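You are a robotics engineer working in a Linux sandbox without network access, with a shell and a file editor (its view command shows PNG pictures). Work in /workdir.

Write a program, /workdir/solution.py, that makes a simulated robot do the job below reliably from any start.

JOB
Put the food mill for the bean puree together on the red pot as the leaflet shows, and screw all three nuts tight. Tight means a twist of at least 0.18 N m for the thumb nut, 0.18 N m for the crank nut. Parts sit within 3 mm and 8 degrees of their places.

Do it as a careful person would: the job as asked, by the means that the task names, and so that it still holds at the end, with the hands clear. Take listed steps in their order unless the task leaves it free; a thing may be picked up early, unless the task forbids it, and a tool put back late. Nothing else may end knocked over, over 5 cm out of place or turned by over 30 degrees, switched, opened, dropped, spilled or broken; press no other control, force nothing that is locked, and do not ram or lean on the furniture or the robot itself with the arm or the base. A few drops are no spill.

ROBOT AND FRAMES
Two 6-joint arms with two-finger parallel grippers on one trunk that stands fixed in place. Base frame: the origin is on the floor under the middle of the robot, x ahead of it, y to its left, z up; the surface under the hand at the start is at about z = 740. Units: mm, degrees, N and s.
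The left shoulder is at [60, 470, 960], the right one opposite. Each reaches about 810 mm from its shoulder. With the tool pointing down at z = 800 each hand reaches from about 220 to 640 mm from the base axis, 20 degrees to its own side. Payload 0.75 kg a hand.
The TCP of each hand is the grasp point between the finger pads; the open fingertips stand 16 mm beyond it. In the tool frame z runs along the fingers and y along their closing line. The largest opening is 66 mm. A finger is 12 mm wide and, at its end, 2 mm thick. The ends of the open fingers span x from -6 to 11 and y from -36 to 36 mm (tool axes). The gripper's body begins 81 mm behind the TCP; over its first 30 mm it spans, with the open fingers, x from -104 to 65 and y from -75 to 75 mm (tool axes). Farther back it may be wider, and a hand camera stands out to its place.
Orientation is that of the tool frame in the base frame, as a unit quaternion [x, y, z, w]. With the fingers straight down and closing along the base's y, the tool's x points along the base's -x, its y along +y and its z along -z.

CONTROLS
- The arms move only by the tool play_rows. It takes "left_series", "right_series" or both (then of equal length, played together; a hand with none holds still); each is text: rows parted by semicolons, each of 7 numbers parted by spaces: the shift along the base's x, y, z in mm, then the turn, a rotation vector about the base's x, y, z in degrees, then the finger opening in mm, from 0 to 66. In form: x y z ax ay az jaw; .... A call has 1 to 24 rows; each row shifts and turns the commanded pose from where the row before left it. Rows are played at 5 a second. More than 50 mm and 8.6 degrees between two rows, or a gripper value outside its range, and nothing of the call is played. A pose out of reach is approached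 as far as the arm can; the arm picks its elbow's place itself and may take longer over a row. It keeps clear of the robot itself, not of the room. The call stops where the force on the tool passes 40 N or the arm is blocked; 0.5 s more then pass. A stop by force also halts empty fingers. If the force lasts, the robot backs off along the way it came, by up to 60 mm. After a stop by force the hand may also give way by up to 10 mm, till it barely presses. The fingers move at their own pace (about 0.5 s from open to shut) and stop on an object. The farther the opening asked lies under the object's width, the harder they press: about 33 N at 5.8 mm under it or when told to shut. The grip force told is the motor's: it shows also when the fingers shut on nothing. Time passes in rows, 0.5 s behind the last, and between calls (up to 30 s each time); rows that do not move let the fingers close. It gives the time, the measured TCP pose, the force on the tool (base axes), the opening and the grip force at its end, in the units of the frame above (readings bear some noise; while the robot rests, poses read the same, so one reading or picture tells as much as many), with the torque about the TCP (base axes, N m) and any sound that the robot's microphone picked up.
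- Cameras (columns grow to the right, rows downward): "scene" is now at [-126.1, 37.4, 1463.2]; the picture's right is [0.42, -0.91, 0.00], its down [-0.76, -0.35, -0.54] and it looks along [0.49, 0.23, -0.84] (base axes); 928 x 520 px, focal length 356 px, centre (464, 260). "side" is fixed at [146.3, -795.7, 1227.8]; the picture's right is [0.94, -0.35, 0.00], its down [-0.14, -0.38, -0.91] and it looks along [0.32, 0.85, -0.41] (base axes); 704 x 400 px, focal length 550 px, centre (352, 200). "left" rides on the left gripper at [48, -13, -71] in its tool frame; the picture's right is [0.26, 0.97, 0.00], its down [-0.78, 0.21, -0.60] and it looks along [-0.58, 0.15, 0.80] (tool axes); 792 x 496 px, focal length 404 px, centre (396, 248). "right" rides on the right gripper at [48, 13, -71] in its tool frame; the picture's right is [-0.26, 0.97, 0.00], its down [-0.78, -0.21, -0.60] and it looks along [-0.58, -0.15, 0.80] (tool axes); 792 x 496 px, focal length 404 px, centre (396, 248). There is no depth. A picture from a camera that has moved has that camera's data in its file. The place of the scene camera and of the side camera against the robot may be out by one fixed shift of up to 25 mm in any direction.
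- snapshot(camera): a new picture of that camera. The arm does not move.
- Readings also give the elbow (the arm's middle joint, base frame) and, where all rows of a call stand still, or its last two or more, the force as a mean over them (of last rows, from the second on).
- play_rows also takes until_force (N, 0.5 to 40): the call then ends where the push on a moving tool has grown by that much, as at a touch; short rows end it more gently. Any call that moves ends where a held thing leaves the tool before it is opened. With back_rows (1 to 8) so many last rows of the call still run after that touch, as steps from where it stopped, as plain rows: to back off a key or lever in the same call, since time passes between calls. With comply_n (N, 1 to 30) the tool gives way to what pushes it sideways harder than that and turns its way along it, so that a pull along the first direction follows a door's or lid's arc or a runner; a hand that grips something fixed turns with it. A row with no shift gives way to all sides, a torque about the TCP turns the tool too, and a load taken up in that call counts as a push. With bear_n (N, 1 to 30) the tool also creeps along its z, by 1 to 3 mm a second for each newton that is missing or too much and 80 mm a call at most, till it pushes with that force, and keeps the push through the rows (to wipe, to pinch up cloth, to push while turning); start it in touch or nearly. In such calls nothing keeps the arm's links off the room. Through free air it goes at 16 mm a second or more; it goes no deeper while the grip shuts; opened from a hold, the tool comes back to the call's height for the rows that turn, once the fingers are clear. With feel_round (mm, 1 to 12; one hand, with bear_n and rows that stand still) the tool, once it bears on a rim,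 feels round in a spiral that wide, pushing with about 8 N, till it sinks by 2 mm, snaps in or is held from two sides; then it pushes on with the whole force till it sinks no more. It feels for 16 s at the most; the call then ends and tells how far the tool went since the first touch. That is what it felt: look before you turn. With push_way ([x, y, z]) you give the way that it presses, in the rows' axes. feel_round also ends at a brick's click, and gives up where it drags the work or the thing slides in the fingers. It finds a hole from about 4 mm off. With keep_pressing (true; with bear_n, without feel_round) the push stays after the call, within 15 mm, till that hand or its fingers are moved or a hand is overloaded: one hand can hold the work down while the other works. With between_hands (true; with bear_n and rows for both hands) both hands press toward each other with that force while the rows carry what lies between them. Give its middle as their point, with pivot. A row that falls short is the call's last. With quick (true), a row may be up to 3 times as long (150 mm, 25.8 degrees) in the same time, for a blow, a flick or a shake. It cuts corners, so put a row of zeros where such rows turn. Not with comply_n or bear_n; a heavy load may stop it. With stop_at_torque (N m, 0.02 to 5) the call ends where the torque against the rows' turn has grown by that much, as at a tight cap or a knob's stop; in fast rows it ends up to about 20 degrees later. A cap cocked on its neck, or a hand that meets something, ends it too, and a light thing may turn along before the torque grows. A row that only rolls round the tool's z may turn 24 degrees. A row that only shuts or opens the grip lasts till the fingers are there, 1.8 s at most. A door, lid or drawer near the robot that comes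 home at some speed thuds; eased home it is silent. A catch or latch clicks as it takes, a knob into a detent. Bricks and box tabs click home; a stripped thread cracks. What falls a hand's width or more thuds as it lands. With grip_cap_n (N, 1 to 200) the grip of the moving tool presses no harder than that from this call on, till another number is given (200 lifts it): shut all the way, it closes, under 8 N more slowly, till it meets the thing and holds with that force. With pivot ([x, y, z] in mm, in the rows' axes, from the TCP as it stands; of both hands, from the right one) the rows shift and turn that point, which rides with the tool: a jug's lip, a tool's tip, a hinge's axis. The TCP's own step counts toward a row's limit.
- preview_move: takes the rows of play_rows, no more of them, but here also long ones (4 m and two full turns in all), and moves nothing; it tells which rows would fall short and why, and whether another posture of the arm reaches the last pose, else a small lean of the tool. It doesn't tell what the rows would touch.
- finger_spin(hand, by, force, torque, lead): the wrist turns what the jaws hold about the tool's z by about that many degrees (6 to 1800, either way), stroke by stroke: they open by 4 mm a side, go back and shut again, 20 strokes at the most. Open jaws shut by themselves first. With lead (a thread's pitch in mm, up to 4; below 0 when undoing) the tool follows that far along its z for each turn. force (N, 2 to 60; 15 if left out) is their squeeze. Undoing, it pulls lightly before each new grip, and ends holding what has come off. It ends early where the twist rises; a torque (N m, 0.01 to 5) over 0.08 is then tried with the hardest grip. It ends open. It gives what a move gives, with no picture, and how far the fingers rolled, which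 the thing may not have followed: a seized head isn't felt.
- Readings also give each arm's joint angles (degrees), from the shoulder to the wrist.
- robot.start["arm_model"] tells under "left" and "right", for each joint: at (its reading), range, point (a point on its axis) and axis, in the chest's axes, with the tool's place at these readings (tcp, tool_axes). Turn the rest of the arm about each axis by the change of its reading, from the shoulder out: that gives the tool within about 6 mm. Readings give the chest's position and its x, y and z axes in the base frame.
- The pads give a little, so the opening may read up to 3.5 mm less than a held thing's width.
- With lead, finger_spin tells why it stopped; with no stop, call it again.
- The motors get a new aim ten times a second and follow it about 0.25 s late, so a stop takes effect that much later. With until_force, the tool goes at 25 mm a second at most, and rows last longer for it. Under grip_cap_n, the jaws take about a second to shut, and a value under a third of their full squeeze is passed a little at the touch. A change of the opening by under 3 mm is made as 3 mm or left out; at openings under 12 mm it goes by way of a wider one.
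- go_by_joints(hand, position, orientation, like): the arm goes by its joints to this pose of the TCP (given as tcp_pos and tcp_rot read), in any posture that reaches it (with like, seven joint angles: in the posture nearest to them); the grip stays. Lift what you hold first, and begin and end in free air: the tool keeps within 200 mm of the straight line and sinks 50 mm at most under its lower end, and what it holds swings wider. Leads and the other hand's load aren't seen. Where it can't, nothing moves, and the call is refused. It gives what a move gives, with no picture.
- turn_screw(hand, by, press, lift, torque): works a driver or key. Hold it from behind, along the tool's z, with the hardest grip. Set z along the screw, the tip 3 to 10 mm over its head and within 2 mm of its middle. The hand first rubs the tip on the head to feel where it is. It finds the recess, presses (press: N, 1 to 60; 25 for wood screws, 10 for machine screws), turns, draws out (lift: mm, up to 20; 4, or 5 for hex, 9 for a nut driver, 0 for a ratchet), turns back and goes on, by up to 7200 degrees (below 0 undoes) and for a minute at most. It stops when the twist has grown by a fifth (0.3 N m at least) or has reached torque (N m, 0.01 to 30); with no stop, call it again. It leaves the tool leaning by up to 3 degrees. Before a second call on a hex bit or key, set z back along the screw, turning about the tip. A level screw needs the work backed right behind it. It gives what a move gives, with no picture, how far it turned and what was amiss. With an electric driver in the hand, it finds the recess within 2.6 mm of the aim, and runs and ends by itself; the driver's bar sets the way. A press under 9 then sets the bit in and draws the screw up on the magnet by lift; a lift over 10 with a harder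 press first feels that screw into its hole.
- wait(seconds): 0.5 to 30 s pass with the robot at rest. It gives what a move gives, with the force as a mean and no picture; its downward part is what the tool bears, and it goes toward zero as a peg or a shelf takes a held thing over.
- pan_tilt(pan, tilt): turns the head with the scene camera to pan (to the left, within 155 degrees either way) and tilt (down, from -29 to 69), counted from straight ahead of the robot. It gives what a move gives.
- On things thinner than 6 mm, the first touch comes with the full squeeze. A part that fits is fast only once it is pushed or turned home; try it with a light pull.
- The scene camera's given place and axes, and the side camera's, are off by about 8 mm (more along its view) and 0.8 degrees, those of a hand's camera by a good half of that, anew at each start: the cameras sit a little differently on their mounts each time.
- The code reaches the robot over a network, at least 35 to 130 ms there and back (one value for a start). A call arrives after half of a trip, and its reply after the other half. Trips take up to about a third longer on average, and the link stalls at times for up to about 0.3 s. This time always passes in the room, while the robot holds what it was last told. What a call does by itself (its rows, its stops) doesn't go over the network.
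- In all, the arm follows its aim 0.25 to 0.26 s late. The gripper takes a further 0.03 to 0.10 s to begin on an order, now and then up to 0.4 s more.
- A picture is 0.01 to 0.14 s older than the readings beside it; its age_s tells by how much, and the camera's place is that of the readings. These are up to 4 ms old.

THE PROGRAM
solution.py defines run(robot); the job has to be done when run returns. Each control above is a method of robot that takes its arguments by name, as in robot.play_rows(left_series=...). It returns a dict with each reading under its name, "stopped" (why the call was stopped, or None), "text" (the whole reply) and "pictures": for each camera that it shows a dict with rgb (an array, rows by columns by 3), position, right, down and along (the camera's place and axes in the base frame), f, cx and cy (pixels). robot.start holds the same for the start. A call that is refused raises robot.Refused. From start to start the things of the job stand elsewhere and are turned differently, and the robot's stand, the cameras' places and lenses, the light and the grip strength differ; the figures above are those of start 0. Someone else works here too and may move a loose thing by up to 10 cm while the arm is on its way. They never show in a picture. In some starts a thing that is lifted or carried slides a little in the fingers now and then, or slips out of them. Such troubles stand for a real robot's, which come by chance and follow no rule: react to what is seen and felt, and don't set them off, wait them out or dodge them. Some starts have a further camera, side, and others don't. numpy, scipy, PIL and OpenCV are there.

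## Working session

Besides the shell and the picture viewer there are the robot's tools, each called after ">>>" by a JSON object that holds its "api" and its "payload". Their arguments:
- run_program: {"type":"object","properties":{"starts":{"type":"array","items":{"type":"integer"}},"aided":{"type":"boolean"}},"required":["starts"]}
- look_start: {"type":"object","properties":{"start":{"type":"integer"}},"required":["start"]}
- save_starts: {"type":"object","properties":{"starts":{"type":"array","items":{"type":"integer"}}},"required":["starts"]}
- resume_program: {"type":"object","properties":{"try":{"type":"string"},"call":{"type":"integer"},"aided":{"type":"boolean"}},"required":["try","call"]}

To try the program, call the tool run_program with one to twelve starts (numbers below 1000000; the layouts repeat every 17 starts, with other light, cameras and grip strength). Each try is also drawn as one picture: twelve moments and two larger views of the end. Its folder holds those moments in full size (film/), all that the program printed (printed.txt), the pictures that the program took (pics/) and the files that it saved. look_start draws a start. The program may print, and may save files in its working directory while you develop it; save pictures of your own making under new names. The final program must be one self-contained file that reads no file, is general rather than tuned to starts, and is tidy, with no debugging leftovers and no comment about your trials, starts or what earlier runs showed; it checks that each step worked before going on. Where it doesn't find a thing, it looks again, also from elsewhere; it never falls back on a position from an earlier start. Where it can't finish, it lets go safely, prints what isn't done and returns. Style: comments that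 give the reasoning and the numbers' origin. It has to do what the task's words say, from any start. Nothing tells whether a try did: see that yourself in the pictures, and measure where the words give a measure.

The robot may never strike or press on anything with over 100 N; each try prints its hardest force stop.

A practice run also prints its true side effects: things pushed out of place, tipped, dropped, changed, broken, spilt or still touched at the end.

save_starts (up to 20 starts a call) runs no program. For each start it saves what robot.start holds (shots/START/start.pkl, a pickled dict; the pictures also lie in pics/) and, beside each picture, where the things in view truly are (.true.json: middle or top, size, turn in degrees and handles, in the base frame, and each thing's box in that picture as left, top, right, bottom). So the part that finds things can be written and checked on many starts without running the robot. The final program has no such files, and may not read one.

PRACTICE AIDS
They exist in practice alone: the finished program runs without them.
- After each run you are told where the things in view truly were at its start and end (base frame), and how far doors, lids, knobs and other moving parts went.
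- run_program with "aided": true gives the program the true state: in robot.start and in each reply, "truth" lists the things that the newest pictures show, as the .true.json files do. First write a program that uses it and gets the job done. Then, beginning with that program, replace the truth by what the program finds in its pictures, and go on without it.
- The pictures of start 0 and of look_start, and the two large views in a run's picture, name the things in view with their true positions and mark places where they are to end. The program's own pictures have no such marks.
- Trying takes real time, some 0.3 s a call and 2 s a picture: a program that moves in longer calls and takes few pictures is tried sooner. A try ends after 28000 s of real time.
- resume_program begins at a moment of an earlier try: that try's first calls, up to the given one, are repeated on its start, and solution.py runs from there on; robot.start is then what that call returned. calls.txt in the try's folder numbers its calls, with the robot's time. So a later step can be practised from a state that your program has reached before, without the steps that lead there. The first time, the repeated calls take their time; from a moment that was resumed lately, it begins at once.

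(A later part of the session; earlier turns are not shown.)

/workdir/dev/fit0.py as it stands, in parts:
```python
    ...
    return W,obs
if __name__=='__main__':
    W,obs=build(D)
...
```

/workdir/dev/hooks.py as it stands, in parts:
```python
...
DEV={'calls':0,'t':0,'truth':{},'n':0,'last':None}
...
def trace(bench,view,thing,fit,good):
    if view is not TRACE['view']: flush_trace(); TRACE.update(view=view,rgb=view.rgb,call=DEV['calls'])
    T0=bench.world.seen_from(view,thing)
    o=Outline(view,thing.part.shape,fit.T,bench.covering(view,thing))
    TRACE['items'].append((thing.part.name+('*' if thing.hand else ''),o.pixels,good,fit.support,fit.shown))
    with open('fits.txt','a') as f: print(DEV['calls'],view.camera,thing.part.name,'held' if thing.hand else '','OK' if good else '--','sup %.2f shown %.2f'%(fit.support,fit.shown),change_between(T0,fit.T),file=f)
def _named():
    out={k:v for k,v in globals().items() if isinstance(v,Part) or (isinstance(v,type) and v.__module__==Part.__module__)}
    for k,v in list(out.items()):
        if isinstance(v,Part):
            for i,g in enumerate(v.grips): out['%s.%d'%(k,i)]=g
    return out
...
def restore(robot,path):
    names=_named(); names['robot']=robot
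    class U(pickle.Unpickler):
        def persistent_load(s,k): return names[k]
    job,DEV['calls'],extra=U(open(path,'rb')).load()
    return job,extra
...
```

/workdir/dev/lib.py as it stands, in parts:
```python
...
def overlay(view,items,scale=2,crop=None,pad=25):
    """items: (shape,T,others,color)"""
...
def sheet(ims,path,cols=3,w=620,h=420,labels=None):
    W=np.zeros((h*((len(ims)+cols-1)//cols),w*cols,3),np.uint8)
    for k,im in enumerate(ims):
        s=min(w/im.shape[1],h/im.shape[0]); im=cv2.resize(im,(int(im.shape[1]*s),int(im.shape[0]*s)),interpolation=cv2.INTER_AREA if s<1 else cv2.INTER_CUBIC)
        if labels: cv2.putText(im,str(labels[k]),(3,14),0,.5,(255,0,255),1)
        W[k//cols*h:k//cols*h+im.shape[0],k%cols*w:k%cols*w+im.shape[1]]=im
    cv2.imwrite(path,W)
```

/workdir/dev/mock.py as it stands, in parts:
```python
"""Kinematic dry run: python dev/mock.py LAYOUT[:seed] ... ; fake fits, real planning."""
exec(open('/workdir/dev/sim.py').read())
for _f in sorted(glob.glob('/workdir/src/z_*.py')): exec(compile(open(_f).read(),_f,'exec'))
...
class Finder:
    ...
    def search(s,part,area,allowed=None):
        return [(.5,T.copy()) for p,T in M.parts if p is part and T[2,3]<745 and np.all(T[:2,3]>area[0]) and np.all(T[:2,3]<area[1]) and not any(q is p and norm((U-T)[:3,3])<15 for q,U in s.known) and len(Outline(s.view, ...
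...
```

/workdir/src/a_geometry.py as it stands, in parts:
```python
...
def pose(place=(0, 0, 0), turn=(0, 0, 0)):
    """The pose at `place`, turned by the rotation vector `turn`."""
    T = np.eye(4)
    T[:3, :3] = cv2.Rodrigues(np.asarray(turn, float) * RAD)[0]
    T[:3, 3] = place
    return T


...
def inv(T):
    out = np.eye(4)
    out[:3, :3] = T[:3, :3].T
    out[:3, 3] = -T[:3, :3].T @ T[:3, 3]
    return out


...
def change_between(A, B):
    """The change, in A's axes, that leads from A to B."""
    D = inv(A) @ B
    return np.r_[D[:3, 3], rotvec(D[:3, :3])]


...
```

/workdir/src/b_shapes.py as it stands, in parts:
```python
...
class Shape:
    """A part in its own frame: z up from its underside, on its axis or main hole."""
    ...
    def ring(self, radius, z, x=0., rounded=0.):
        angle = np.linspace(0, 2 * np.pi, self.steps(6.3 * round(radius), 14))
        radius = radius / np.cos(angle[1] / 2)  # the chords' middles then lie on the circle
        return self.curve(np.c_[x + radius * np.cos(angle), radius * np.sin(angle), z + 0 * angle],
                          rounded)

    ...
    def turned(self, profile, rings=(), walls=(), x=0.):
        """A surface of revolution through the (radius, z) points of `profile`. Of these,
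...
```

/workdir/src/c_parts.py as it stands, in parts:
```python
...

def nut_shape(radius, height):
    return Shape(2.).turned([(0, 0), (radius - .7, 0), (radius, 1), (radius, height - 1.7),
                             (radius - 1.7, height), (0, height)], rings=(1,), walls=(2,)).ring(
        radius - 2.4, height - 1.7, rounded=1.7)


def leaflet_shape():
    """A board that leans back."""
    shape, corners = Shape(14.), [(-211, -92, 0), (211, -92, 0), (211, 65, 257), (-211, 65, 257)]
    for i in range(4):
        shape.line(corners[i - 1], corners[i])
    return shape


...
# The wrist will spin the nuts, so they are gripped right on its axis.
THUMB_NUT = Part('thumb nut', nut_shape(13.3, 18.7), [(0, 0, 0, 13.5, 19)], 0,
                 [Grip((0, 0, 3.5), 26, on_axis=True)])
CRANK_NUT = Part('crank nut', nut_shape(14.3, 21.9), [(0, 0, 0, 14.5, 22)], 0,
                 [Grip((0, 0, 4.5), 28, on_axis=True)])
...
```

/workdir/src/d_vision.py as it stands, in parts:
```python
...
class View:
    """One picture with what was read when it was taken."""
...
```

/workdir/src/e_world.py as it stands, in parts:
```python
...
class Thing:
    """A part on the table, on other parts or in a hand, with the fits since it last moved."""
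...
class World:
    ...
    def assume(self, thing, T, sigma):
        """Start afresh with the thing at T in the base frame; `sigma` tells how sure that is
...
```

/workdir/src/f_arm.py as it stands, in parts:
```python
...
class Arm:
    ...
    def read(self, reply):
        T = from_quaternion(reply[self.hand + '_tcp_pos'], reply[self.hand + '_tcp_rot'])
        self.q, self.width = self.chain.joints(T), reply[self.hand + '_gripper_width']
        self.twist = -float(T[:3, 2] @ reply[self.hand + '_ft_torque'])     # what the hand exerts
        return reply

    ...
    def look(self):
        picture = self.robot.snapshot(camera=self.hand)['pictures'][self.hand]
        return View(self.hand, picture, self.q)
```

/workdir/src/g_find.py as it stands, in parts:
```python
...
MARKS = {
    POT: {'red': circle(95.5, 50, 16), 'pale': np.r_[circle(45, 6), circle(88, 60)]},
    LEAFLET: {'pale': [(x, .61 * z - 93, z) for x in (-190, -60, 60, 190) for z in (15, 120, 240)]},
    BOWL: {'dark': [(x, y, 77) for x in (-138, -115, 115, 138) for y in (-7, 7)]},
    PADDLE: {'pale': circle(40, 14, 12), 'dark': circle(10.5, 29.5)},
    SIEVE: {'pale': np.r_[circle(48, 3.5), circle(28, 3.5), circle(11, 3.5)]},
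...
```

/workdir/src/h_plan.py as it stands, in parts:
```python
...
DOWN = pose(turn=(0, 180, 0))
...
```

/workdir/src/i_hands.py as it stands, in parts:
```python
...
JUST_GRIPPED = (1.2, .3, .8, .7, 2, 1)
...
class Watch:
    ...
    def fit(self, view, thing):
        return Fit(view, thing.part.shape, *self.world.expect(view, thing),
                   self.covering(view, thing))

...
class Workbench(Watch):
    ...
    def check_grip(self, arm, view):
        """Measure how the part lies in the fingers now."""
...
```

View /workdir/runs/023_start10/film.png

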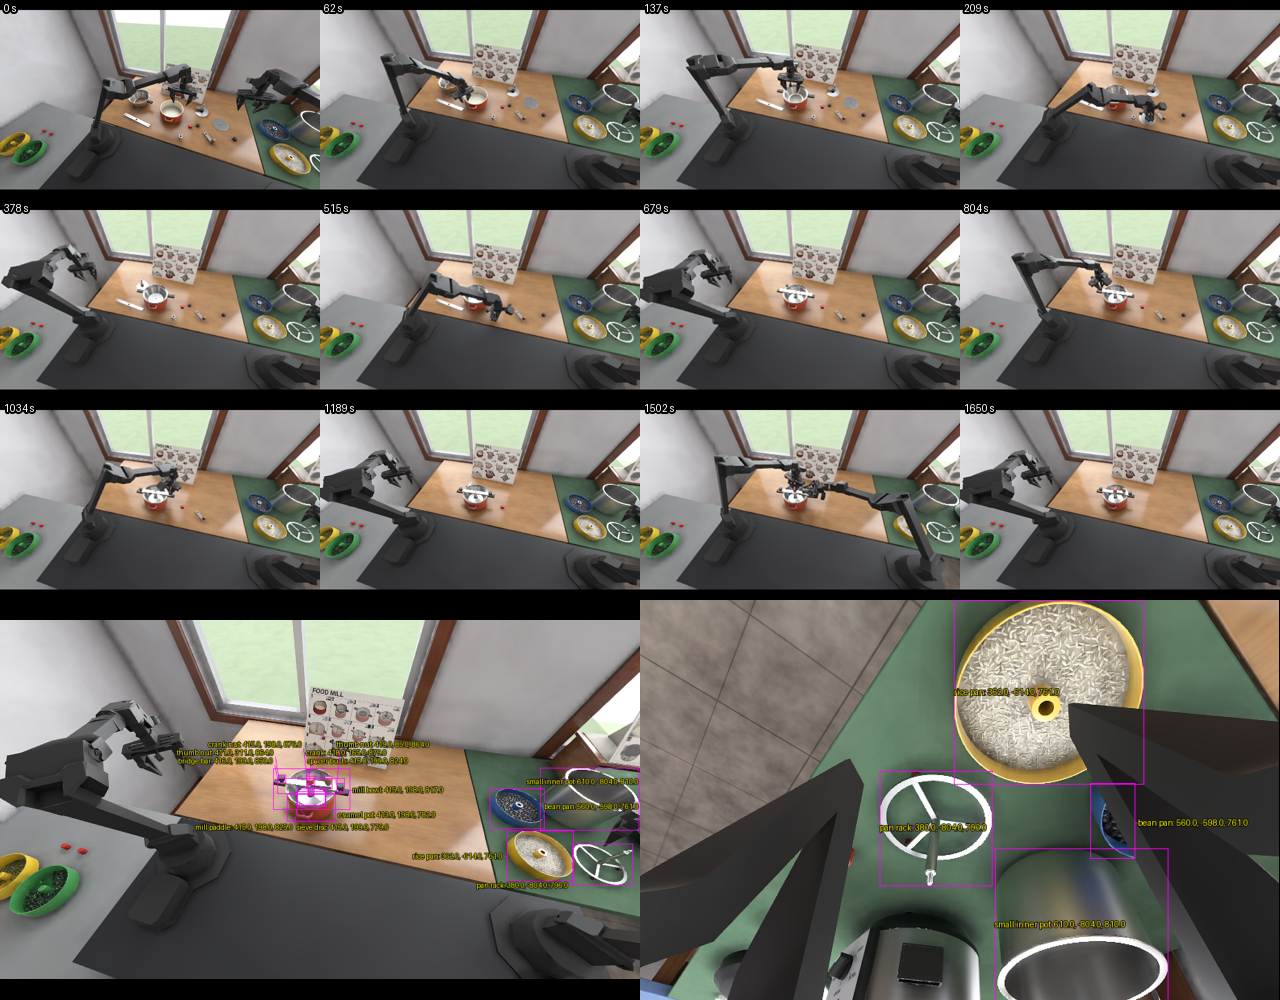

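```bash
cd /workdir/runs; cut -c1-150 023_start10/notes.txt | grep -v "in hand was\|seen \[" | tail -n +151 | grep -v "regrip\|stroke"; echo; cut -c1-150 023_start0/notes.txt | grep -v "in hand was\|seen \[\|regrip\|stroke\|found" | awk '/checkpoint 9_0/{f=1} f||/rake|moved|doubt|TROUB|SOUND|askew|dragged|tighten/'
```

```text
[732 1613s] tighten 0.07 [0.   0.04 0.16 0.13 0.26 0.23 0.21 0.24 0.2  0.17 0.21 0.22 0.25 0.4 ]
[735 1617s] crank askew -3.39
[735 1617s] fork off by [-6.32 -0.55 -0.92 -0.66 -1.17 -4.88]
[736 1620s] fork off by [-10.39   5.25  -0.18  -0.33   0.27   1.25]
[744 1639s] crank askew 0.66
[744 1639s] === checkpoint 10_1 call 744 cpu 208
[750 1650s] end cpu 208

[22 94s] dragged [-1.13  0.41  1.22 -0.96 -0.25 -1.28]
[138 337s] doubt sieve disc 0.28 [523.   430.54 739.35]
[253 569s] plan rake [53.21 -6.15  0.  ] 96 25 21.07
[416 948s] tighten 0.07 [0.   0.27 0.2  0.18 0.32 0.38]
[439 989s]   moved thumb nut 0.76 0.84 [ 3.96 -0.32 -3.79 -2.43 -2.64  0.05]
[442 994s]   moved thumb nut 0.68 0.94 [-3.82  0.4   4.26  2.27  4.8   0.4 ]
[496 1114s] tighten 0.06 [0.   0.26 0.27 0.29]
[501 1121s] bowl askew -3.47
[539 1200s]   moved crank 0.43 0.75 [-0.1   1.03 -0.43  8.25  1.07 -0.08]
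[555 1224s] === checkpoint 9_0 call 555 cpu 191
[555 1224s] fork 22.95 [424.41 115.63 890.41] [ 0.18  0.92 -0.34]
[555 1224s] rolls 63.97 (-166.0, -1.0337010112878602)
[560 1238s] plan crank nut ('left', 195, 0, 0, False)
[568 1250s] gripped crank nut 25.8 [ 0.32 -0.   -0.05]
[573 1261s]   moved crank nut 0.58 0.79 [-0.28  0.23  1.35  1.95 10.4   0.65]
[578 1268s]   moved crank nut 0.53 0.9 [ 1.48  1.08  1.41 -0.51 -6.05  0.19]
[581 1274s] lined up [ 0.84 -0.4  18.03 -0.08  0.09 -0.11]
[582 1277s] pushed to 3.3 [ 1.41  1.74  8.55  0.55  0.08 -0.35]
[583 1281s] pushed to 3.3 [ 1.64  1.53  8.75  0.71 -0.11 -0.12]
[584 1284s] pushed to 3.3 [ 1.76  1.41  8.64  0.62 -0.32 -0.19]
[587 1288s] lined up [-0.08  0.39 18.21 -0.4   0.07 -0.07]
[588 1291s] pushed to 3.3 [ 0.09  2.64  8.32  0.27 -0.09  0.02]
[589 1295s] pushed to 3.3 [ 0.62  2.97  8.43  0.58  0.03 -0.07]
[590 1299s] pushed to 3.3 [ 0.8   3.11  8.43  0.68 -0.   -0.13]
[592 1300s]   moved crank nut 0.69 0.77 [-1.47 -0.34 -0.96  3.13  6.75 -0.33]
[595 1308s] lined up [-0.02  1.21 18.52  0.07 -0.17  0.02]
[596 1310s] pushed to 3.3 [ 0.16  0.91  8.23  0.05 -0.54 -0.  ]
[597 1314s] pushed to 3.3 [ 0.06  0.64  8.44  0.13 -0.07 -0.17]
[598 1318s] pushed to 3.3 [ 0.05  0.79  8.43  0.33 -0.16  0.01]
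[600 1320s]   moved crank nut 0.74 0.92 [ 1.12  1.87  2.75  0.06 -2.03 -0.29]
[602 1324s] lined up [ 0.36 -0.57 18.11 -0.05  0.01 -0.01]
[603 1326s] pushed to 3.3 [ 0.13  3.86 10.52  1.08  0.04 -0.1 ]
[604 1330s] pushed to 3.3 [ 0.23  3.61 10.63  1.28 -0.04  0.08]
[605 1334s] pushed to 3.3 [-0.01  4.06 10.63  1.39 -0.07  0.02]
[605 1334s] TROUBLE the crank nut does not go on to its seat
[612 1351s] set down 4.58
[620 1366s] === checkpoint 9_1 call 620 cpu 197
[620 1366s] fork 21.16 [425.04 117.5  891.45] [ 0.17  0.92 -0.34]
[620 1366s] rolls 63.62 (-166.0, -1.379456470479056)
[624 1374s] plan crank nut ('left', 195, 0, 0, False)
[634 1390s] gripped crank nut 25.8 [-2.64  0.   -0.92]
[646 1411s] lined up [ 0.27  0.54 17.5  -0.31  0.09 -0.2 ]
[647 1414s] pushed to 3.3 [-0.16  0.57  6.13  0.25  0.23 -0.24]
[648 1414s]   moved crank nut 0.7 0.78 [-2.01 -1.81 -3.11 -0.03  2.24 -0.72]
[648 1414s] inserted [-2.2  -1.17  3.04  0.35  2.4  -0.91]
[652 1424s] knob [ 0.73 -1.83  8.24  0.29  0.01 -0.75]
[655 1430s] knob [-3.02 -0.82 -1.91  0.03  0.1   0.61]
[758 1603s] tighten 0.05 [0.   0.09 0.16 0.17 0.22 0.25 0.23 0.22 0.25 0.27 0.21 0.27 0.23 0.27 0.25 0.29 0.25 0.28 0.35]
[761 1607s] crank askew -2.33
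[761 1607s] fork off by [-5.29  0.62  0.67 -0.02 -0.34 -3.7 ]
[762 1609s] fork off by [-8.06  4.12  0.14 -0.13 -0.26  1.25]
[770 1627s] crank askew -1.41
[770 1627s] === checkpoint 10_1 call 770 cpu 206
[775 1636s] end cpu 206
```

```bash
cd /workdir/runs; for s in 12 8; do echo == $s; cut -c1-150 023_start$s/notes.txt | grep  "plan\|moved\|doubt\|TROUB\|SOUND\|askew\|dragged\|tighten\|site\|fork\|refut\|blocker\|placed"; done; for s in 10 0 12 8; do tail -n 40 023_start$s/truth.txt | grep "paddle\|crank \[" | tail -2; done
```

```text
== 12
[7 35s] site pot at [528.61 180.15] 90.75 to [472. 192.] 60.75 []
[14 69s] doubt pot 0.2 [528.01 179.6  740.02]
[16 76s] site pot at [530.23 247.91] 89.1 to [472. 216.] 74.1 []
[29 114s] dragged [ 0.86  0.93 -0.68  0.6  -0.07  2.7 ]
[35 127s] site pot at [470.7  224.58] 79.69 to [470.7  224.58] 79.69 []
[39 137s] plan mill bowl ('left', 270, 0, 0, False)
[62 176s] placed mill bowl [-0.24  0.57 -0.16] 0.47 0.18
[66 187s] plan sieve disc ('right', 45, 0, 0, array([ 352., -102.]))
[91 241s] plan sieve disc ('left', 285, 20, 0, array([576., 486.]))
[114 292s] plan sieve disc ('left', 285, 0, 0, False)
[137 329s] placed sieve disc [-0.04 -0.22  0.46] 0.39 0.0
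[142 349s] plan paddle ('left', 255, 10, 0, array([562., 472.]))
[145 363s]   moved paddle 0.58 0.7 [ 0.34  0.33  1.02  0.09 -0.46  0.81]
[166 405s] plan paddle ('left', 345, 0, 0, False)
[193 454s] placed paddle [0.09 0.88 1.65] 0.4 -0.77
[199 482s] plan spacer bush ('left', 285, 40, 0, array([408., 388.]))
[223 546s] plan spacer bush ('left', 285, 0, 0, False)
[253 597s] placed spacer bush [-0.68 -0.32  0.24] 0.31 -0.0
[257 608s] plan bridge bar ('left', 180, 0, 0, False)
[284 651s] placed bridge bar [ 0.33 -0.98  0.18] 0.33 0.01
[289 678s] plan thumb nut ('left', 195, -20, 0, array([352., 472.]))
[310 730s] plan thumb nut ('left', 210, 0, 0, False)
[384 894s] tighten 0.06 [0.   0.26 0.22 0.32 0.26]
[395 915s] plan thumb nut ('left', 300, 0, 0, False)
[477 1094s] tighten 0.05 [0.   0.14 0.19 0.24 0.24 0.31 0.38]
[482 1101s] bowl askew -1.41
[487 1115s] plan crank ('left', 60, 0, 0, array([363., 496.]))
[508 1159s] plan crank ('left', 0, 0, 0, False)
[535 1203s] placed crank [0.17 0.4  0.25] 1.29 0.72
[535 1203s] fork 25.78 [459.77 158.58 890.85] [ 0.18  0.92 -0.34]
[540 1217s] plan crank nut ('right', 45, 48, 0, array([310.,  10.]))
[564 1270s] plan crank nut ('left', 225, 0, 0, False)
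[686 1497s] tighten 0.06 [0.   0.04 0.09 0.14 0.19 0.15 0.22 0.22 0.25 0.24 0.22 0.26 0.23 0.23 0.27 0.3 ]
[689 1501s] crank askew -2.84
[689 1501s] fork off by [-5.87  1.64  1.44  0.05  0.34 -4.52]
[690 1503s] fork off by [-9.46  4.72 -0.48  0.12  0.01  0.82]
[698 1522s] crank askew -3.1
== 8
[7 34s] site pot at [581.29 234.89] -87.35 to [400. 240.] -87.35 ['bridge bar']
[7 34s] blocker bridge bar
[9 64s] plan bridge bar ('left', 0, 0, 0, array([394., 514.]))
[30 103s] site pot at [583.37 231.09] -86.88 to [400. 228.] -86.88 []
[45 141s] dragged [-2.88 -0.67  0.16  0.73  0.47  0.78]
[51 154s] site pot at [393.56 231.96] -83.34 to [393.56 231.96] -83.34 []
[55 164s] plan mill bowl ('left', 270, 0, 0, False)
[81 208s] placed mill bowl [ 0.21  0.64 -0.51] 0.31 0.22
[83 213s] blocker spacer bush
[86 228s] plan spacer bush ('left', 300, 20, 0, array([576., 374.]))
[110 281s] plan sieve disc ('right', 30, 20, 0, array([ 422., -102.]))
[137 337s] plan sieve disc ('left', 285, 28, 0, array([576., 500.]))
[145 357s] doubt sieve disc 0.17 [423.37 -97.86 739.81]
[148 368s] plan sieve disc ('left', 300, 48, 0, array([562., 514.]))
[174 423s] plan sieve disc ('left', 30, 0, 0, False)
[200 467s] placed sieve disc [0.46 0.37 0.85] 0.26 0.0
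[205 482s] plan paddle ('left', 150, 44, 0, array([548., 500.]))
[230 536s] plan paddle ('left', 60, 0, 0, False)
[256 579s] placed paddle [0.27 0.44 0.69] 0.8 0.12
[260 589s] plan spacer bush ('left', 300, 0, 0, False)
[285 630s] placed spacer bush [-0.83 -1.11  1.11] 0.42 0.0
[289 639s] plan bridge bar ('left', 0, 0, 0, False)
[336 728s] placed bridge bar [-0.19  0.32  0.83] 0.31 0.41
[341 741s] plan thumb nut ('left', 315, 0, 0, False)
[420 913s] tighten 0.07 [0.   0.06 0.19 0.27 0.34]
[430 937s] plan thumb nut ('left', 330, 20, 0, array([576., 374.]))
[454 988s] plan thumb nut ('left', 345, 0, 0, False)
[531 1150s] tighten 0.08 [0.   0.21 0.25 0.28 0.39]
[536 1157s] bowl askew 0.98
[541 1176s] plan crank ('left', 315, 20, 0, array([550., 341.]))
[564 1229s] plan crank ('left', 0, 0, 0, False)
[593 1276s] placed crank [ 0.67 -0.45  0.3 ] 1.44 -0.77
[593 1276s] fork 21.85 [401.72 162.61 891.96] [ 0.08  0.94 -0.34]
[597 1287s] plan crank nut ('right', 30, 0, 0, array([338., -18.]))
[622 1338s] plan crank nut ('left', 270, 0, 0, False)
[752 1568s] tighten 0.09 [0.   0.03 0.13 0.18 0.13 0.21 0.22 0.22 0.18 0.22 0.28 0.23 0.28 0.25 0.3  0.33]
[755 1572s] crank askew -5.41
[755 1572s] fork off by [-8.45 -0.57  0.53  0.32  0.09 -6.97]
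[756 1575s] fork off by [-13.42   7.29  -0.32  -0.22  -0.06   1.25]
[764 1594s] crank askew -1.29
750 mill paddle [415.0, 198.0, 825.0] yaw -92.0 tilt 1 [773.0, 878.0]
750 crank [418.0, 165.0, 879.0] yaw -85.0 tilt 1 [855.0, 902.0]
775 mill paddle [446.0, 181.0, 825.0] yaw -113.0 tilt 0 [773.0, 878.0]
775 crank [437.0, 149.0, 879.0] yaw -106.0 tilt 0 [856.0, 902.0]
704 mill paddle [479.0, 234.0, 825.0] yaw -110.0 tilt 0 [773.0, 878.0]
704 crank [472.0, 201.0, 879.0] yaw -102.0 tilt 0 [855.0, 902.0]
769 mill paddle [404.0, 229.0, 825.0] yaw -90.0 tilt 1 [772.0, 878.0]
769 crank [408.0, 196.0, 879.0] yaw -82.0 tilt 1 [855.0, 902.0]
```

```bash
cd /workdir/runs/023_start0; awk '$1>=568 && $1<=650' fits.txt | grep "held" | cut -c1-120; awk -F'[][ ]' '$2>=568 && $2<=650' notes.txt | grep "in hand"; awk '$1>=568 && $1<=650' truth.txt | grep "crank nut\|paddle" | cut -c1-100 | awk '!s[$1 $2 $3]++' | grep "crank nut" | awk 'NR%2==1' | head -50; cat /workdir/dev/mont.py
```

```text
570 left crank nut held OK sup 0.96 shown 0.35 [-0.33  0.08 -0.01 -0.17  0.22 -0.06]
573 left crank nut held OK sup 0.79 shown 0.43 [-0.66  0.14  1.48  1.9  10.46  0.64]
575 left crank nut held OK sup 0.71 shown 0.45 [ 0.17  0.01  0.11  0.02 -0.33  0.03]
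578 left crank nut held OK sup 0.90 shown 0.36 [ 1.4   1.23  0.93 -0.54 -6.16  0.18]
586 left crank nut held OK sup 0.90 shown 0.36 [-0.44 -0.18 -0.2  -0.09  0.9  -0.03]
592 left crank nut held OK sup 0.77 shown 0.49 [-1.57 -0.36 -1.02  3.13  6.88 -0.34]
600 left crank nut held OK sup 0.92 shown 0.50 [ 0.95  1.79  2.49 -0.18 -1.28 -0.35]
636 left crank nut held OK sup 0.97 shown 0.37 [-0.2   0.13 -0.47 -0.02  0.55  0.03]
639 left crank nut held OK sup 0.66 shown 0.37 [-0.07  0.06 -0.01  0.03 -0.05  0.01]
641 left crank nut held OK sup 0.66 shown 0.37 [ 0.37  0.11  0.27 -0.08 -0.43  0.01]
643 left crank nut held OK sup 0.66 shown 0.37 [-0.24 -0.01 -0.16  0.08  0.18  0.01]
648 left crank nut held OK sup 0.78 shown 0.44 [-2.03 -1.8  -3.12  0.05  2.14 -0.72]
[570 1254s]   in hand was [ 0.31  0.08 20.75] [  0.   0. 165.]
[573 1261s]   in hand was [ 0.55 -0.04 20.76] [ -0.33   0.2  164.94]
[575 1263s]   in hand was [-2.29  0.45 19.17] [-15.08  -4.52 164.67]
[578 1268s]   in hand was [-2.35  0.44 19.08] [-14.6   -4.5  164.73]
[586 1286s]   in hand was [-1.79 -0.94 18.44] [ -5.83  -2.6  165.33]
[592 1300s]   in hand was [-1.64 -0.79 18.62] [ -7.13  -2.63 165.26]
[600 1320s]   in hand was [-2.42  0.63 19.48] [-16.44  -8.4  164.18]
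[636 1393s]   in hand was [-2.55 -0.68 21.62] [  0.   0. 165.]
[639 1400s]   in hand was [-2.57 -0.81 22.06] [ -0.8   -0.07 165.03]
[641 1403s]   in hand was [-2.48 -0.84 22.07] [ -0.72  -0.1  165.04]
[643 1406s]   in hand was [-2.69 -0.98 21.83] [ -0.12   0.08 165.05]
[648 1414s]   in hand was [-2.53 -0.94 21.98] [ -0.37  -0.07 165.06]
568 crank nut [285.0, -5.0, 751.0] yaw 15.0 tilt 0 [740.0, 762.0]
570 crank nut [285.0, -7.0, 937.0] yaw 14.0 tilt 0 [926.0, 948.0]
572 crank nut [438.0, 157.0, 935.0] yaw 180.0 tilt 1 [924.0, 946.0]
574 crank nut [445.0, 186.0, 923.0] yaw 179.0 tilt 11 [908.0, 937.0]
576 crank nut [445.0, 184.0, 923.0] yaw 179.0 tilt 11 [908.0, 937.0]
578 crank nut [445.0, 184.0, 892.0] yaw 179.0 tilt 11 [877.0, 907.0]
580 crank nut [445.0, 185.0, 891.0] yaw 180.0 tilt 4 [879.0, 904.0]
582 crank nut [445.0, 182.0, 882.0] yaw 179.0 tilt 2 [871.0, 894.0]
584 crank nut [444.0, 182.0, 882.0] yaw 179.0 tilt 1 [871.0, 894.0]
586 crank nut [443.0, 185.0, 890.0] yaw 179.0 tilt 2 [878.0, 901.0]
588 crank nut [445.0, 184.0, 882.0] yaw 179.0 tilt 1 [871.0, 894.0]
590 crank nut [444.0, 183.0, 882.0] yaw 179.0 tilt 1 [871.0, 893.0]
592 crank nut [444.0, 183.0, 892.0] yaw 179.0 tilt 1 [881.0, 903.0]
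594 crank nut [446.0, 183.0, 893.0] yaw 179.0 tilt 10 [879.0, 907.0]
596 crank nut [446.0, 183.0, 883.0] yaw 179.0 tilt 9 [870.0, 897.0]
598 crank nut [446.0, 183.0, 883.0] yaw 179.0 tilt 9 [870.0, 897.0]
600 crank nut [445.0, 184.0, 891.0] yaw 179.0 tilt 9 [878.0, 905.0]
602 crank nut [440.0, 185.0, 890.0] yaw -180.0 tilt 7 [877.0, 903.0]
604 crank nut [443.0, 183.0, 883.0] yaw 180.0 tilt 6 [870.0, 896.0]
606 crank nut [444.0, 183.0, 883.0] yaw 180.0 tilt 6 [870.0, 896.0]
608 crank nut [312.0, 13.0, 930.0] yaw 34.0 tilt 6 [917.0, 942.0]
610 crank nut [288.0, -6.0, 768.0] yaw 15.0 tilt 8 [755.0, 781.0]
612 crank nut [287.0, -8.0, 752.0] yaw 15.0 tilt 7 [739.0, 765.0]
614 crank nut [287.0, -8.0, 751.0] yaw 14.0 tilt 0 [740.0, 762.0]
616 crank nut [287.0, -8.0, 751.0] yaw 14.0 tilt 0 [740.0, 762.0]
618 crank nut [287.0, -8.0, 751.0] yaw 14.0 tilt 0 [740.0, 762.0]
620 crank nut [287.0, -8.0, 751.0] yaw 14.0 tilt 0 [740.0, 762.0]
622 crank nut [287.0, -8.0, 751.0] yaw 14.0 tilt 0 [740.0, 762.0]
624 crank nut [287.0, -8.0, 751.0] yaw 14.0 tilt 0 [740.0, 762.0]
626 crank nut [287.0, -8.0, 751.0] yaw 14.0 tilt 0 [740.0, 762.0]
628 crank nut [287.0, -8.0, 751.0] yaw 14.0 tilt 0 [740.0, 762.0]
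630 crank nut [287.0, -8.0, 751.0] yaw 14.0 tilt 0 [740.0, 762.0]
632 crank nut [287.0, -8.0, 751.0] yaw 14.0 tilt 0 [740.0, 762.0]
634 crank nut [288.0, -8.0, 751.0] yaw 15.0 tilt 0 [740.0, 762.0]
636 crank nut [288.0, -9.0, 935.0] yaw 15.0 tilt 1 [924.0, 946.0]
638 crank nut [434.0, 157.0, 934.0] yaw -179.0 tilt 1 [923.0, 945.0]
640 crank nut [441.0, 182.0, 926.0] yaw -179.0 tilt 1 [915.0, 937.0]
642 crank nut [442.0, 184.0, 893.0] yaw -180.0 tilt 1 [882.0, 905.0]
644 crank nut [441.0, 182.0, 892.0] yaw -180.0 tilt 1 [881.0, 903.0]
646 crank nut [442.0, 182.0, 893.0] yaw -180.0 tilt 0 [882.0, 904.0]
648 crank nut [442.0, 182.0, 882.0] yaw -180.0 tilt 1 [871.0, 893.0]
650 crank nut [442.0, 182.0, 882.0] yaw -180.0 tilt 1 [871.0, 893.0]
import sys
from PIL import Image, ImageDraw
# usage: mont.py out cols scale rot files...
out,cols,sc,rot=sys.argv[1],int(sys.argv[2]),float(sys.argv[3]),int(sys.argv[4])
ims=[]
for f in sys.argv[5:]:
    im=Image.open(f).convert('RGB')
    if rot: im=im.rotate(rot,expand=True)
    im=im.resize((int(im.width*sc),int(im.height*sc)),Image.LANCZOS)
    ImageDraw.Draw(im).text((3,3),f.split('/')[-1],fill=(255,0,255)); ims.append(im)
w=max(i.width for i in ims);h=max(i.height for i in ims)
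W=Image.new('RGB',(w*cols,h*((len(ims)+cols-1)//cols)))
for i,im in enumerate(ims): W.paste(im,((i%cols)*w,(i//cols)*h))
W.save(out)
```

```bash
cd /workdir/runs/023_start0; ls pics | sed -n '1,3p;140,160p' | tr '\n' ' '; python - <<'E'
import cv2,numpy as np
ims=[]
for c in (570,573,578,592,639,648):
    im=cv2.imread('fit_%04d.jpg'%c); x,y=900,480
    ims.append(im[y-200:y+200,x-230:x+230])
cv2.imwrite('/tmp/a.png',np.vstack([np.hstack(ims[:3]),np.hstack(ims[3:])]))
E
```

```text
000_left.json 000_left.png 000_right.json 269_left.png 271_left.json 271_left.png 273_left.json 273_left.png 280_left.json 280_left.png 284_left.json 284_left.png 287_scene.json 287_scene.png 290_left.json 290_left.png 293_left.json 293_left.png 296_left.json 296_left.png 306_scene.json 306_scene.png 308_left.json 308_left.png 
```

View /tmp/a.png

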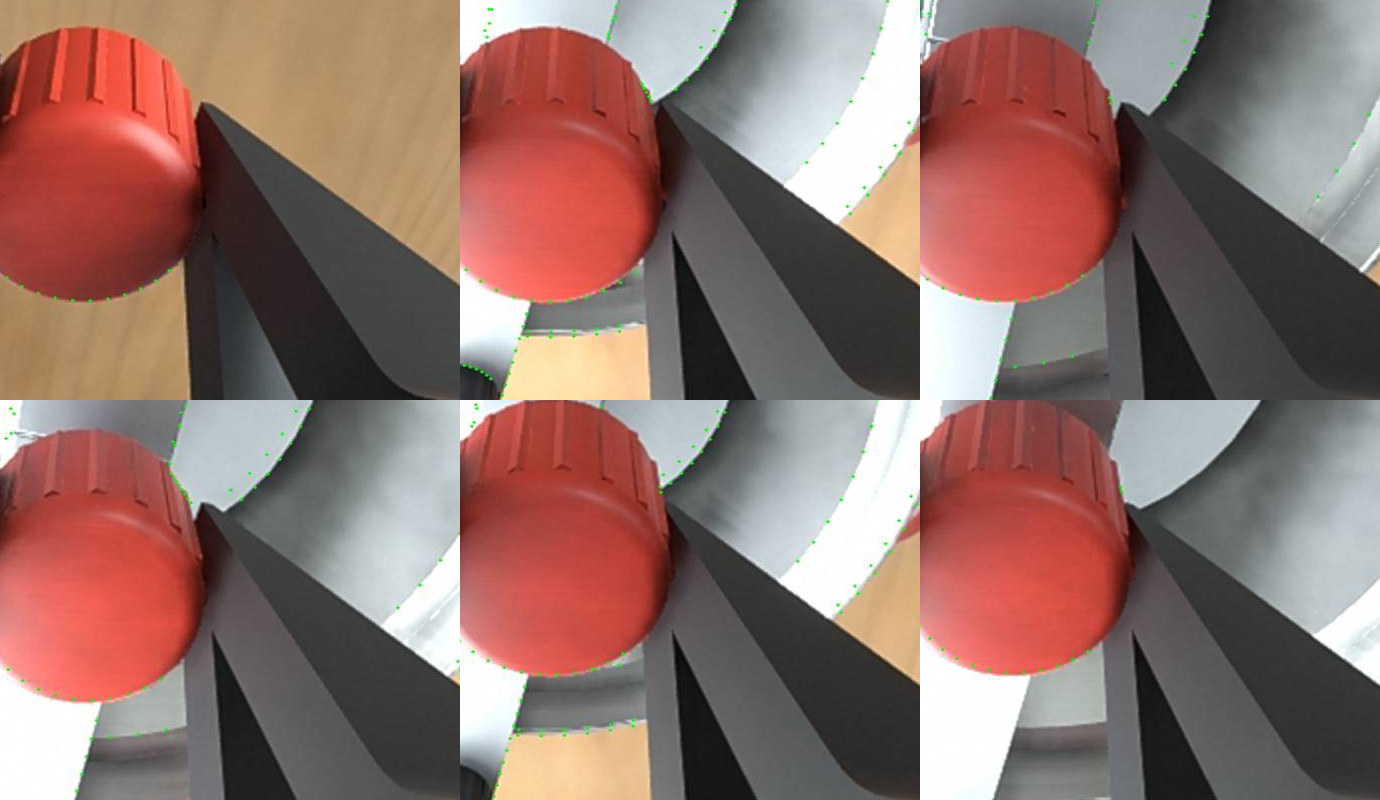

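```bash
cd /workdir/runs/023_start0; ls pics | grep "^57\|^43\|^44" | tr '\n' ' '; grep "thumb nut held" fits.txt | cut -c1-110; grep "thumb nut" truth.txt | awk '$1>=436 && $1<=446' | cut -c1-90 | grep -v "86[0-9].0\] yaw.*85[45]"; python - <<'E'
import cv2,numpy as np,glob
ims=[]
for c in (570,573,436,439):
    f=[f for f in glob.glob('pics/*_left.png') if abs(int(f[5:8])-c)<=1]
    im=cv2.imread(f[0]); x,y=385,235
    im=cv2.resize(im[y-100:y+100,x-90:x+90],None,fx=3.5,fy=3.5,interpolation=cv2.INTER_CUBIC)
    if c<500: im=(255*(im/255.)**.6).astype(np.uint8)
    ims.append(im)
cv2.imwrite('/tmp/a.png',np.vstack([np.hstack(ims[:2]),np.hstack(ims[2:])]))
E
```

```text
433_left.json 433_left.png 440_left.json 440_left.png 446_left.json 446_left.png 570_scene.json 570_scene.png 573_left.json 573_left.png 576_left.json 576_left.png 579_left.json 579_left.png 330 left thumb nut held OK sup 0.79 shown 0.44 [ 0.69 -0.29 -0.05 -0.17  0.58 -0.06]
333 left thumb nut held OK sup 0.64 shown 0.42 [-0.08 -0.04  0.03  0.08 -0.51 -0.05]
351 left thumb nut held OK sup 0.82 shown 0.36 [-0.18 -0.01 -0.32 -0.   -0.66 -0.  ]
353 left thumb nut held OK sup 0.99 shown 0.39 [ 0.26 -0.03  0.25  0.1   0.36 -0.01]
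355 left thumb nut held OK sup 0.99 shown 0.39 [-0.07  0.01  0.05  0.06  0.2   0.  ]
358 left thumb nut held OK sup 0.99 shown 0.39 [ 0.02 -0.02 -0.04 -0.    0.04 -0.01]
362 left thumb nut held OK sup 0.99 shown 0.39 [-0.1  -0.02  0.06 -0.02  0.23 -0.01]
439 left thumb nut held OK sup 0.84 shown 0.54 [ 4.16 -0.82 -4.37 -2.66 -2.79 -0.05]
442 left thumb nut held OK sup 0.94 shown 0.42 [-3.81  0.45  4.31  2.29  4.66  0.45]
444 left thumb nut held OK sup 0.94 shown 0.39 [ 0.04  0.05 -0.03  0.   -0.33  0.02]
446 left thumb nut held OK sup 0.94 shown 0.39 [ 0.04 -0.03  0.03  0.02 -0.09 -0.01]
448 left thumb nut held OK sup 0.94 shown 0.39 [-0.33 -0.08  0.11  0.01  0.62 -0.02]
436 thumb nut [259.0, -61.0, 749.0] yaw 122.0 tilt 0 [740.0, 759.0]
437 thumb nut [259.0, -62.0, 750.0] yaw 122.0 tilt 0 [740.0, 759.0]
438 thumb nut [258.0, -61.0, 904.0] yaw 122.0 tilt 1 [895.0, 914.0]
439 thumb nut [258.0, -61.0, 904.0] yaw 122.0 tilt 1 [895.0, 914.0]
440 thumb nut [257.0, -61.0, 911.0] yaw 122.0 tilt 1 [902.0, 921.0]
441 thumb nut [419.0, 42.0, 918.0] yaw -147.0 tilt 3 [907.0, 928.0]
442 thumb nut [419.0, 42.0, 918.0] yaw -147.0 tilt 3 [907.0, 928.0]
443 thumb nut [412.0, 72.0, 900.0] yaw -150.0 tilt 3 [890.0, 910.0]
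444 thumb nut [412.0, 72.0, 900.0] yaw -150.0 tilt 3 [890.0, 910.0]
445 thumb nut [412.0, 72.0, 882.0] yaw -150.0 tilt 2 [872.0, 893.0]
446 thumb nut [412.0, 72.0, 882.0] yaw -150.0 tilt 2 [872.0, 893.0]Traceback (most recent call last):
  File "<stdin>", line 5, in <module>
IndexError: list index out of range
```

```bash
cd /workdir/runs/023_start0; sed -n '1,12p;570,576p' calls.txt | cut -c1-100; grep -c snapshot calls.txt; ls pics/*.png | wc -l; ls pics/*.png | head -12 | tr '\n' ' '; ls pics/*.png | tail -3
```

```text
1 5.5 s play_rows
2 6.2 s play_rows
3 11.4 s play_rows
4 12.6 s pan_tilt
5 12.6 s snapshot
6 35.0 s play_rows
7 35.0 s snapshot
8 67.6 s play_rows
9 69.4 s play_rows
10 69.4 s snapshot
11 71.5 s play_rows
12 73.5 s play_rows
570 1253.7 s snapshot
571 1259.2 s play_rows
572 1260.7 s play_rows
573 1260.8 s snapshot
574 1263.3 s play_rows
575 1263.3 s snapshot
576 1265.5 s play_rows
181
185
pics/000_left.png pics/000_right.png pics/000_scene.png pics/000_side.png pics/007_scene.png pics/010_left.png pics/014_left.png pics/018_left.png pics/035_scene.png pics/037_left.png pics/040_scene.png pics/042_left.png pics/779_left.png
pics/786_left.png
pics/818_left.png
```

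```bash
cd /workdir; cat runs/023_start0/pics/573_left.json; cat dev/lib.py; cat > dev/runpics.py <<'E'
import glob,json,cv2,numpy as np,functools,os
@functools.lru_cache(None)
def _index(run):
    calls=[int(l.split()[0]) for l in open('/workdir/runs/%s/calls.txt'%run) if 'snapshot' in l]
    files=[f for f in sorted(glob.glob('/workdir/runs/%s/pics/*.png'%run),key=lambda f:int(os.path.basename(f).split('_')[0])) if not os.path.basename(f).startswith('000')]
    return dict(zip(calls[-len(files):],files))
def picfile(run,call): return _index(run)[call]
def picture(run,call):
    f=picfile(run,call); p=json.load(open(f[:-4]+'.json')); p['rgb']=cv2.imread(f)[...,::-1].copy(); return p
E
python - <<'E'
exec(open('/workdir/dev/runpics.py').read())
ims=[]
for c in (570,573,439,442):
    im=cv2.imread(picfile('023_start0',c)); x,y=385,235
    im=cv2.resize(im[y-100:y+100,x-90:x+90],None,fx=3.2,fy=3.2,interpolation=cv2.INTER_CUBIC)
    if c<500: im=(255*(im/255.)**.6).astype(np.uint8)
    ims.append(im)
cv2.imwrite('/tmp/a.png',np.vstack([np.hstack(ims[:2]),np.hstack(ims[2:])]))
E
```

```text
{"position": [243.3, 155.0, 983.2], "right": [0.9212, 0.389, -0.0065], "down": [0.3159, -0.7379, 0.5964], "along": [0.2273, -0.5515, -0.8027], "f": 403.6, "cx": 396.0, "cy": 248.0, "age_s": 0.031}import glob,os,pickle,json,sys
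_src=os.path.join(os.path.dirname(os.path.abspath(__file__)),'..','src')
for _f in sorted(glob.glob(_src+'/[a-y]_*.py')): exec(compile(open(_f).read(),_f,'exec'))
np.set_printoptions(suppress=True,linewidth=200,precision=2)
def overlay(view,items,scale=2,crop=None,pad=25):
    """items: (shape,T,others,color)"""
    im=cv2.resize(view.rgb[...,::-1],None,fx=scale,fy=scale,interpolation=cv2.INTER_CUBIC); allp=[]
    for it in items:
        o=Outline(view,it[0],it[1],it[2] if len(it)>2 else ())
        for p in o.pixels: cv2.circle(im,tuple(np.rint(((p+.5)*scale-.5)*16).astype(int)),16,it[3] if len(it)>3 else (0,255,0),-1,cv2.LINE_AA,4)
        allp.append(o.pixels)
    allp=np.vstack(allp) if allp else []
    if crop and len(allp):
        lo=np.maximum((allp.min(0)-pad)*scale,0).astype(int); hi=((allp.max(0)+pad)*scale).astype(int); im=im[lo[1]:hi[1],lo[0]:hi[0]]
    return im
def sheet(ims,path,cols=3,w=620,h=420,labels=None):
    W=np.zeros((h*((len(ims)+cols-1)//cols),w*cols,3),np.uint8)
    for k,im in enumerate(ims):
        s=min(w/im.shape[1],h/im.shape[0]); im=cv2.resize(im,(int(im.shape[1]*s),int(im.shape[0]*s)),interpolation=cv2.INTER_AREA if s<1 else cv2.INTER_CUBIC)
        if labels: cv2.putText(im,str(labels[k]),(3,14),0,.5,(255,0,255),1)
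        W[k//cols*h:k//cols*h+im.shape[0],k%cols*w:k%cols*w+im.shape[1]]=im
    cv2.imwrite(path,W)
```

View /tmp/a.png

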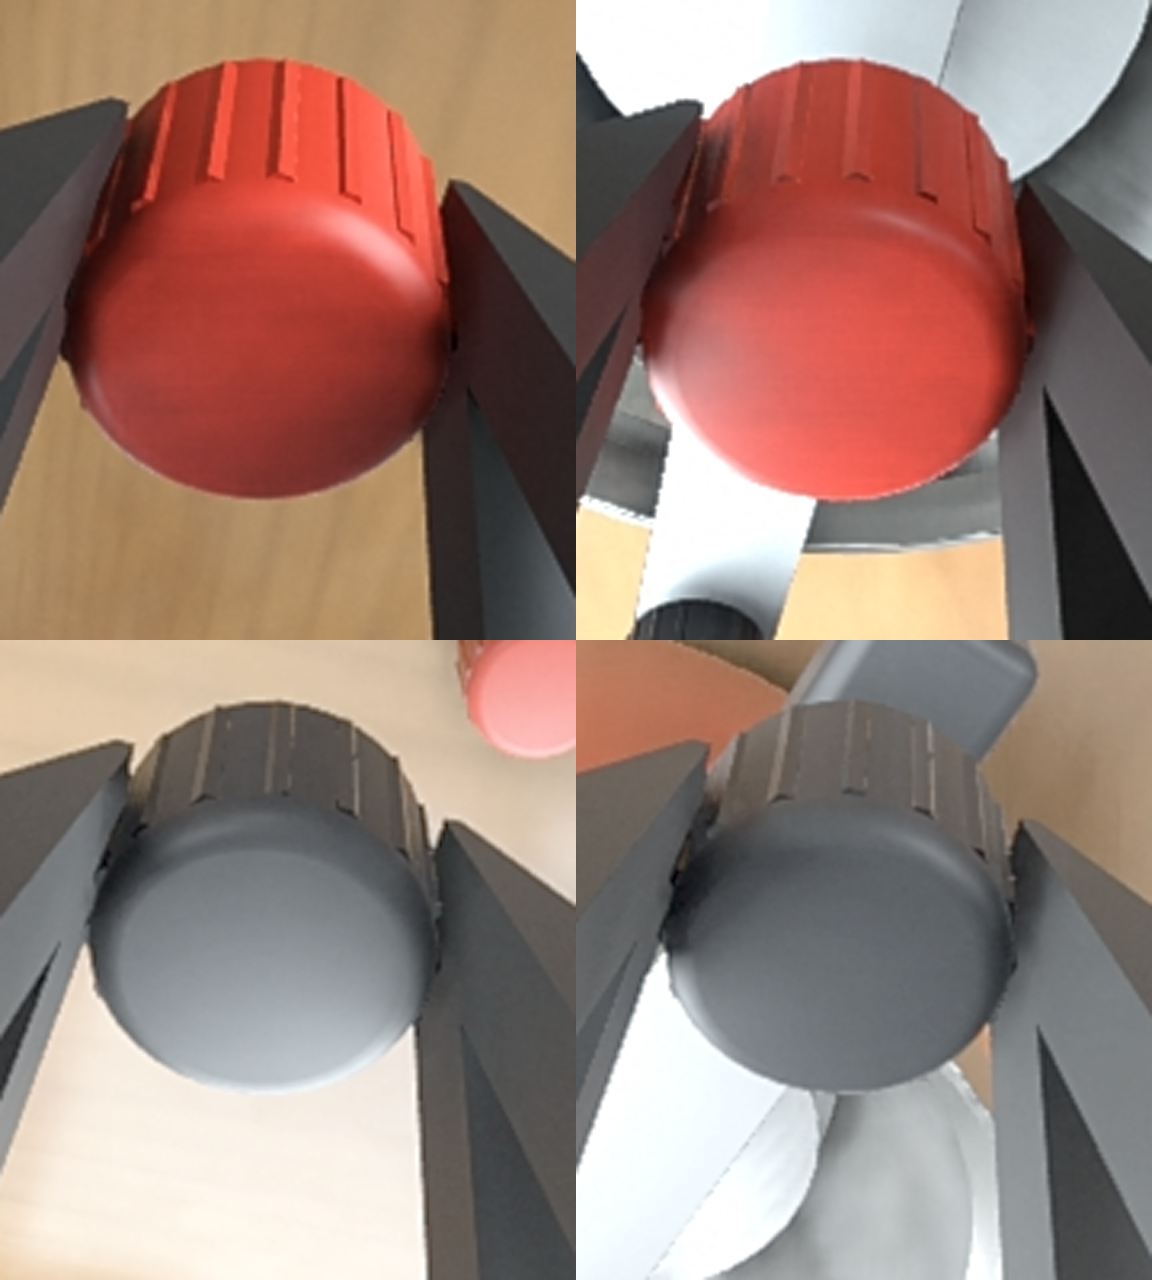

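```bash
cd /workdir; python - <<'E'
p='src/c_parts.py'; s=open(p).read()
a=s.index("def nut_shape"); b=s.index("def leaflet_shape")
s=s[:a]+'''def nut_shape(radius, height):
    """A cylinder with a rounded top. Its thin ribs widen only the outline of its sides."""
    shape = Shape(2.).turned([(0, 0), (radius, 0), (radius, height - 1.7), (radius - 1, height),
                              (0, height)], rings=(1,))
    shape.walls.append((0, radius + .5, 1, radius + .5, height - 3))
    return shape.ring(radius - 1.7, height - 1.7, rounded=1.7)


'''+s[b:]
s=s.replace("nut_shape(13.3, 18.7)","nut_shape(12.6, 18.7)").replace("nut_shape(14.3, 21.9)","nut_shape(13.6, 21.9)")
open(p,'w').write(s)
E
cat > dev/t_held.py <<'E'
"""Replay the in-hand checks of runs: python dev/t_held.py NAMEFILTER RUN..."""
exec(open('/workdir/dev/sim.py').read()); exec(open('/workdir/dev/runpics.py').read())
import re
_h=open('/workdir/dev/hooks.py').read(); exec(_h[_h.index('def _named'):_h.index('_run=')]); DEV={}
LOG=[]
def note(*a):
    if a[0]=='  moved': LOG.append('MOVED %.2f>%.2f'%(a[2],a[3]))
def trace(b,view,thing,fit,good): LOG.append('sup %.2f shown %.2f'%(fit.support,fit.shown)); IMS.append(overlay(view,[(thing.part.shape,fit.T)],3,True))
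IMS=[]
def last_job(run):
    f=max(glob.glob('/workdir/runs/%s/ck_*.pkl'%run),key=os.path.getmtime); return restore(None,f)[0]
def nums(t): return [float(x) for x in re.findall(r'-?\d+\.?\d*',t)]
PARTS={p.name:p for p in MARKS}
if __name__=='__main__':
  for run in sys.argv[2:]:
    job=last_job(run); cam={int(l.split()[0]):l.split()[1] for l in open('/workdir/runs/%s/fits.txt'%run)}
    for l in open('/workdir/runs/%s/notes.txt'%run):
        m=re.match(r'\[(\d+) \d+s\] (.*)',l)
        if not m: continue
        call,t=int(m[1]),m[2]
        if t.startswith('gripped'): name=re.match(r'gripped ([a-z ]+) ',t)[1]; width=nums(t)[0]; held=None
        if 'in hand was' in t and re.search(sys.argv[1],name) and call in cam:
            arm=getattr(job,cam[call]); v=nums(t); arm.width=width
            if held is None:
                T=inv(pose(turn=v[3:]))@inv(DOWN); T[:3,3]=-T[:3,:3]@v[:3]
                held=job.held[arm.hand]=job.world.assume(Thing(PARTS[name],arm.hand),T,JUST_GRIPPED); print(run,name)
            arm.look=lambda:View(arm.hand,picture(run,call),arm.q); LOG.clear(); T0=held.T
            try: job.check_grip(arm,job.look(arm))
            except Trouble as e: LOG.append('TROUBLE')
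            d=change_between(DOWN@inv(DOWN),held.T@inv(T0)); print('  ',call,*LOG,'shift',(held.T-T0)[:3,3].round(1),'turn',d[3:].round(1))
  if IMS: sheet(IMS[:24],'/tmp/a.png',6,260,300)
E
python dev/t_held.py nut 023_start0 023_start10 023_start12 023_start8 | awk '/MOVED|TROUB|start/ || ($4<0.7)' | cut -c1-110
```

```text
023_start0 crank nut
023_start0 thumb nut
023_start0 thumb nut
023_start0 thumb nut
023_start0 crank nut
023_start0 crank nut
023_start10 thumb nut
023_start10 thumb nut
023_start10 thumb nut
023_start10 thumb nut
023_start10 crank nut
023_start10 crank nut
023_start12 thumb nut
023_start12 thumb nut
023_start12 thumb nut
023_start12 crank nut
023_start12 crank nut
023_start8 thumb nut
023_start8 thumb nut
023_start8 thumb nut
   467 MOVED 0.67>0.77 sup 0.77 shown 0.56 shift [0.8 0.6 1.9] turn [-3.  12.   0.1]
   479 MOVED 0.72>0.79 sup 0.79 shown 0.55 shift [ 0.3 -0.5 -0.6] turn [ 3.1  1.5 -1.2]
023_start8 crank nut
023_start8 crank nut
```

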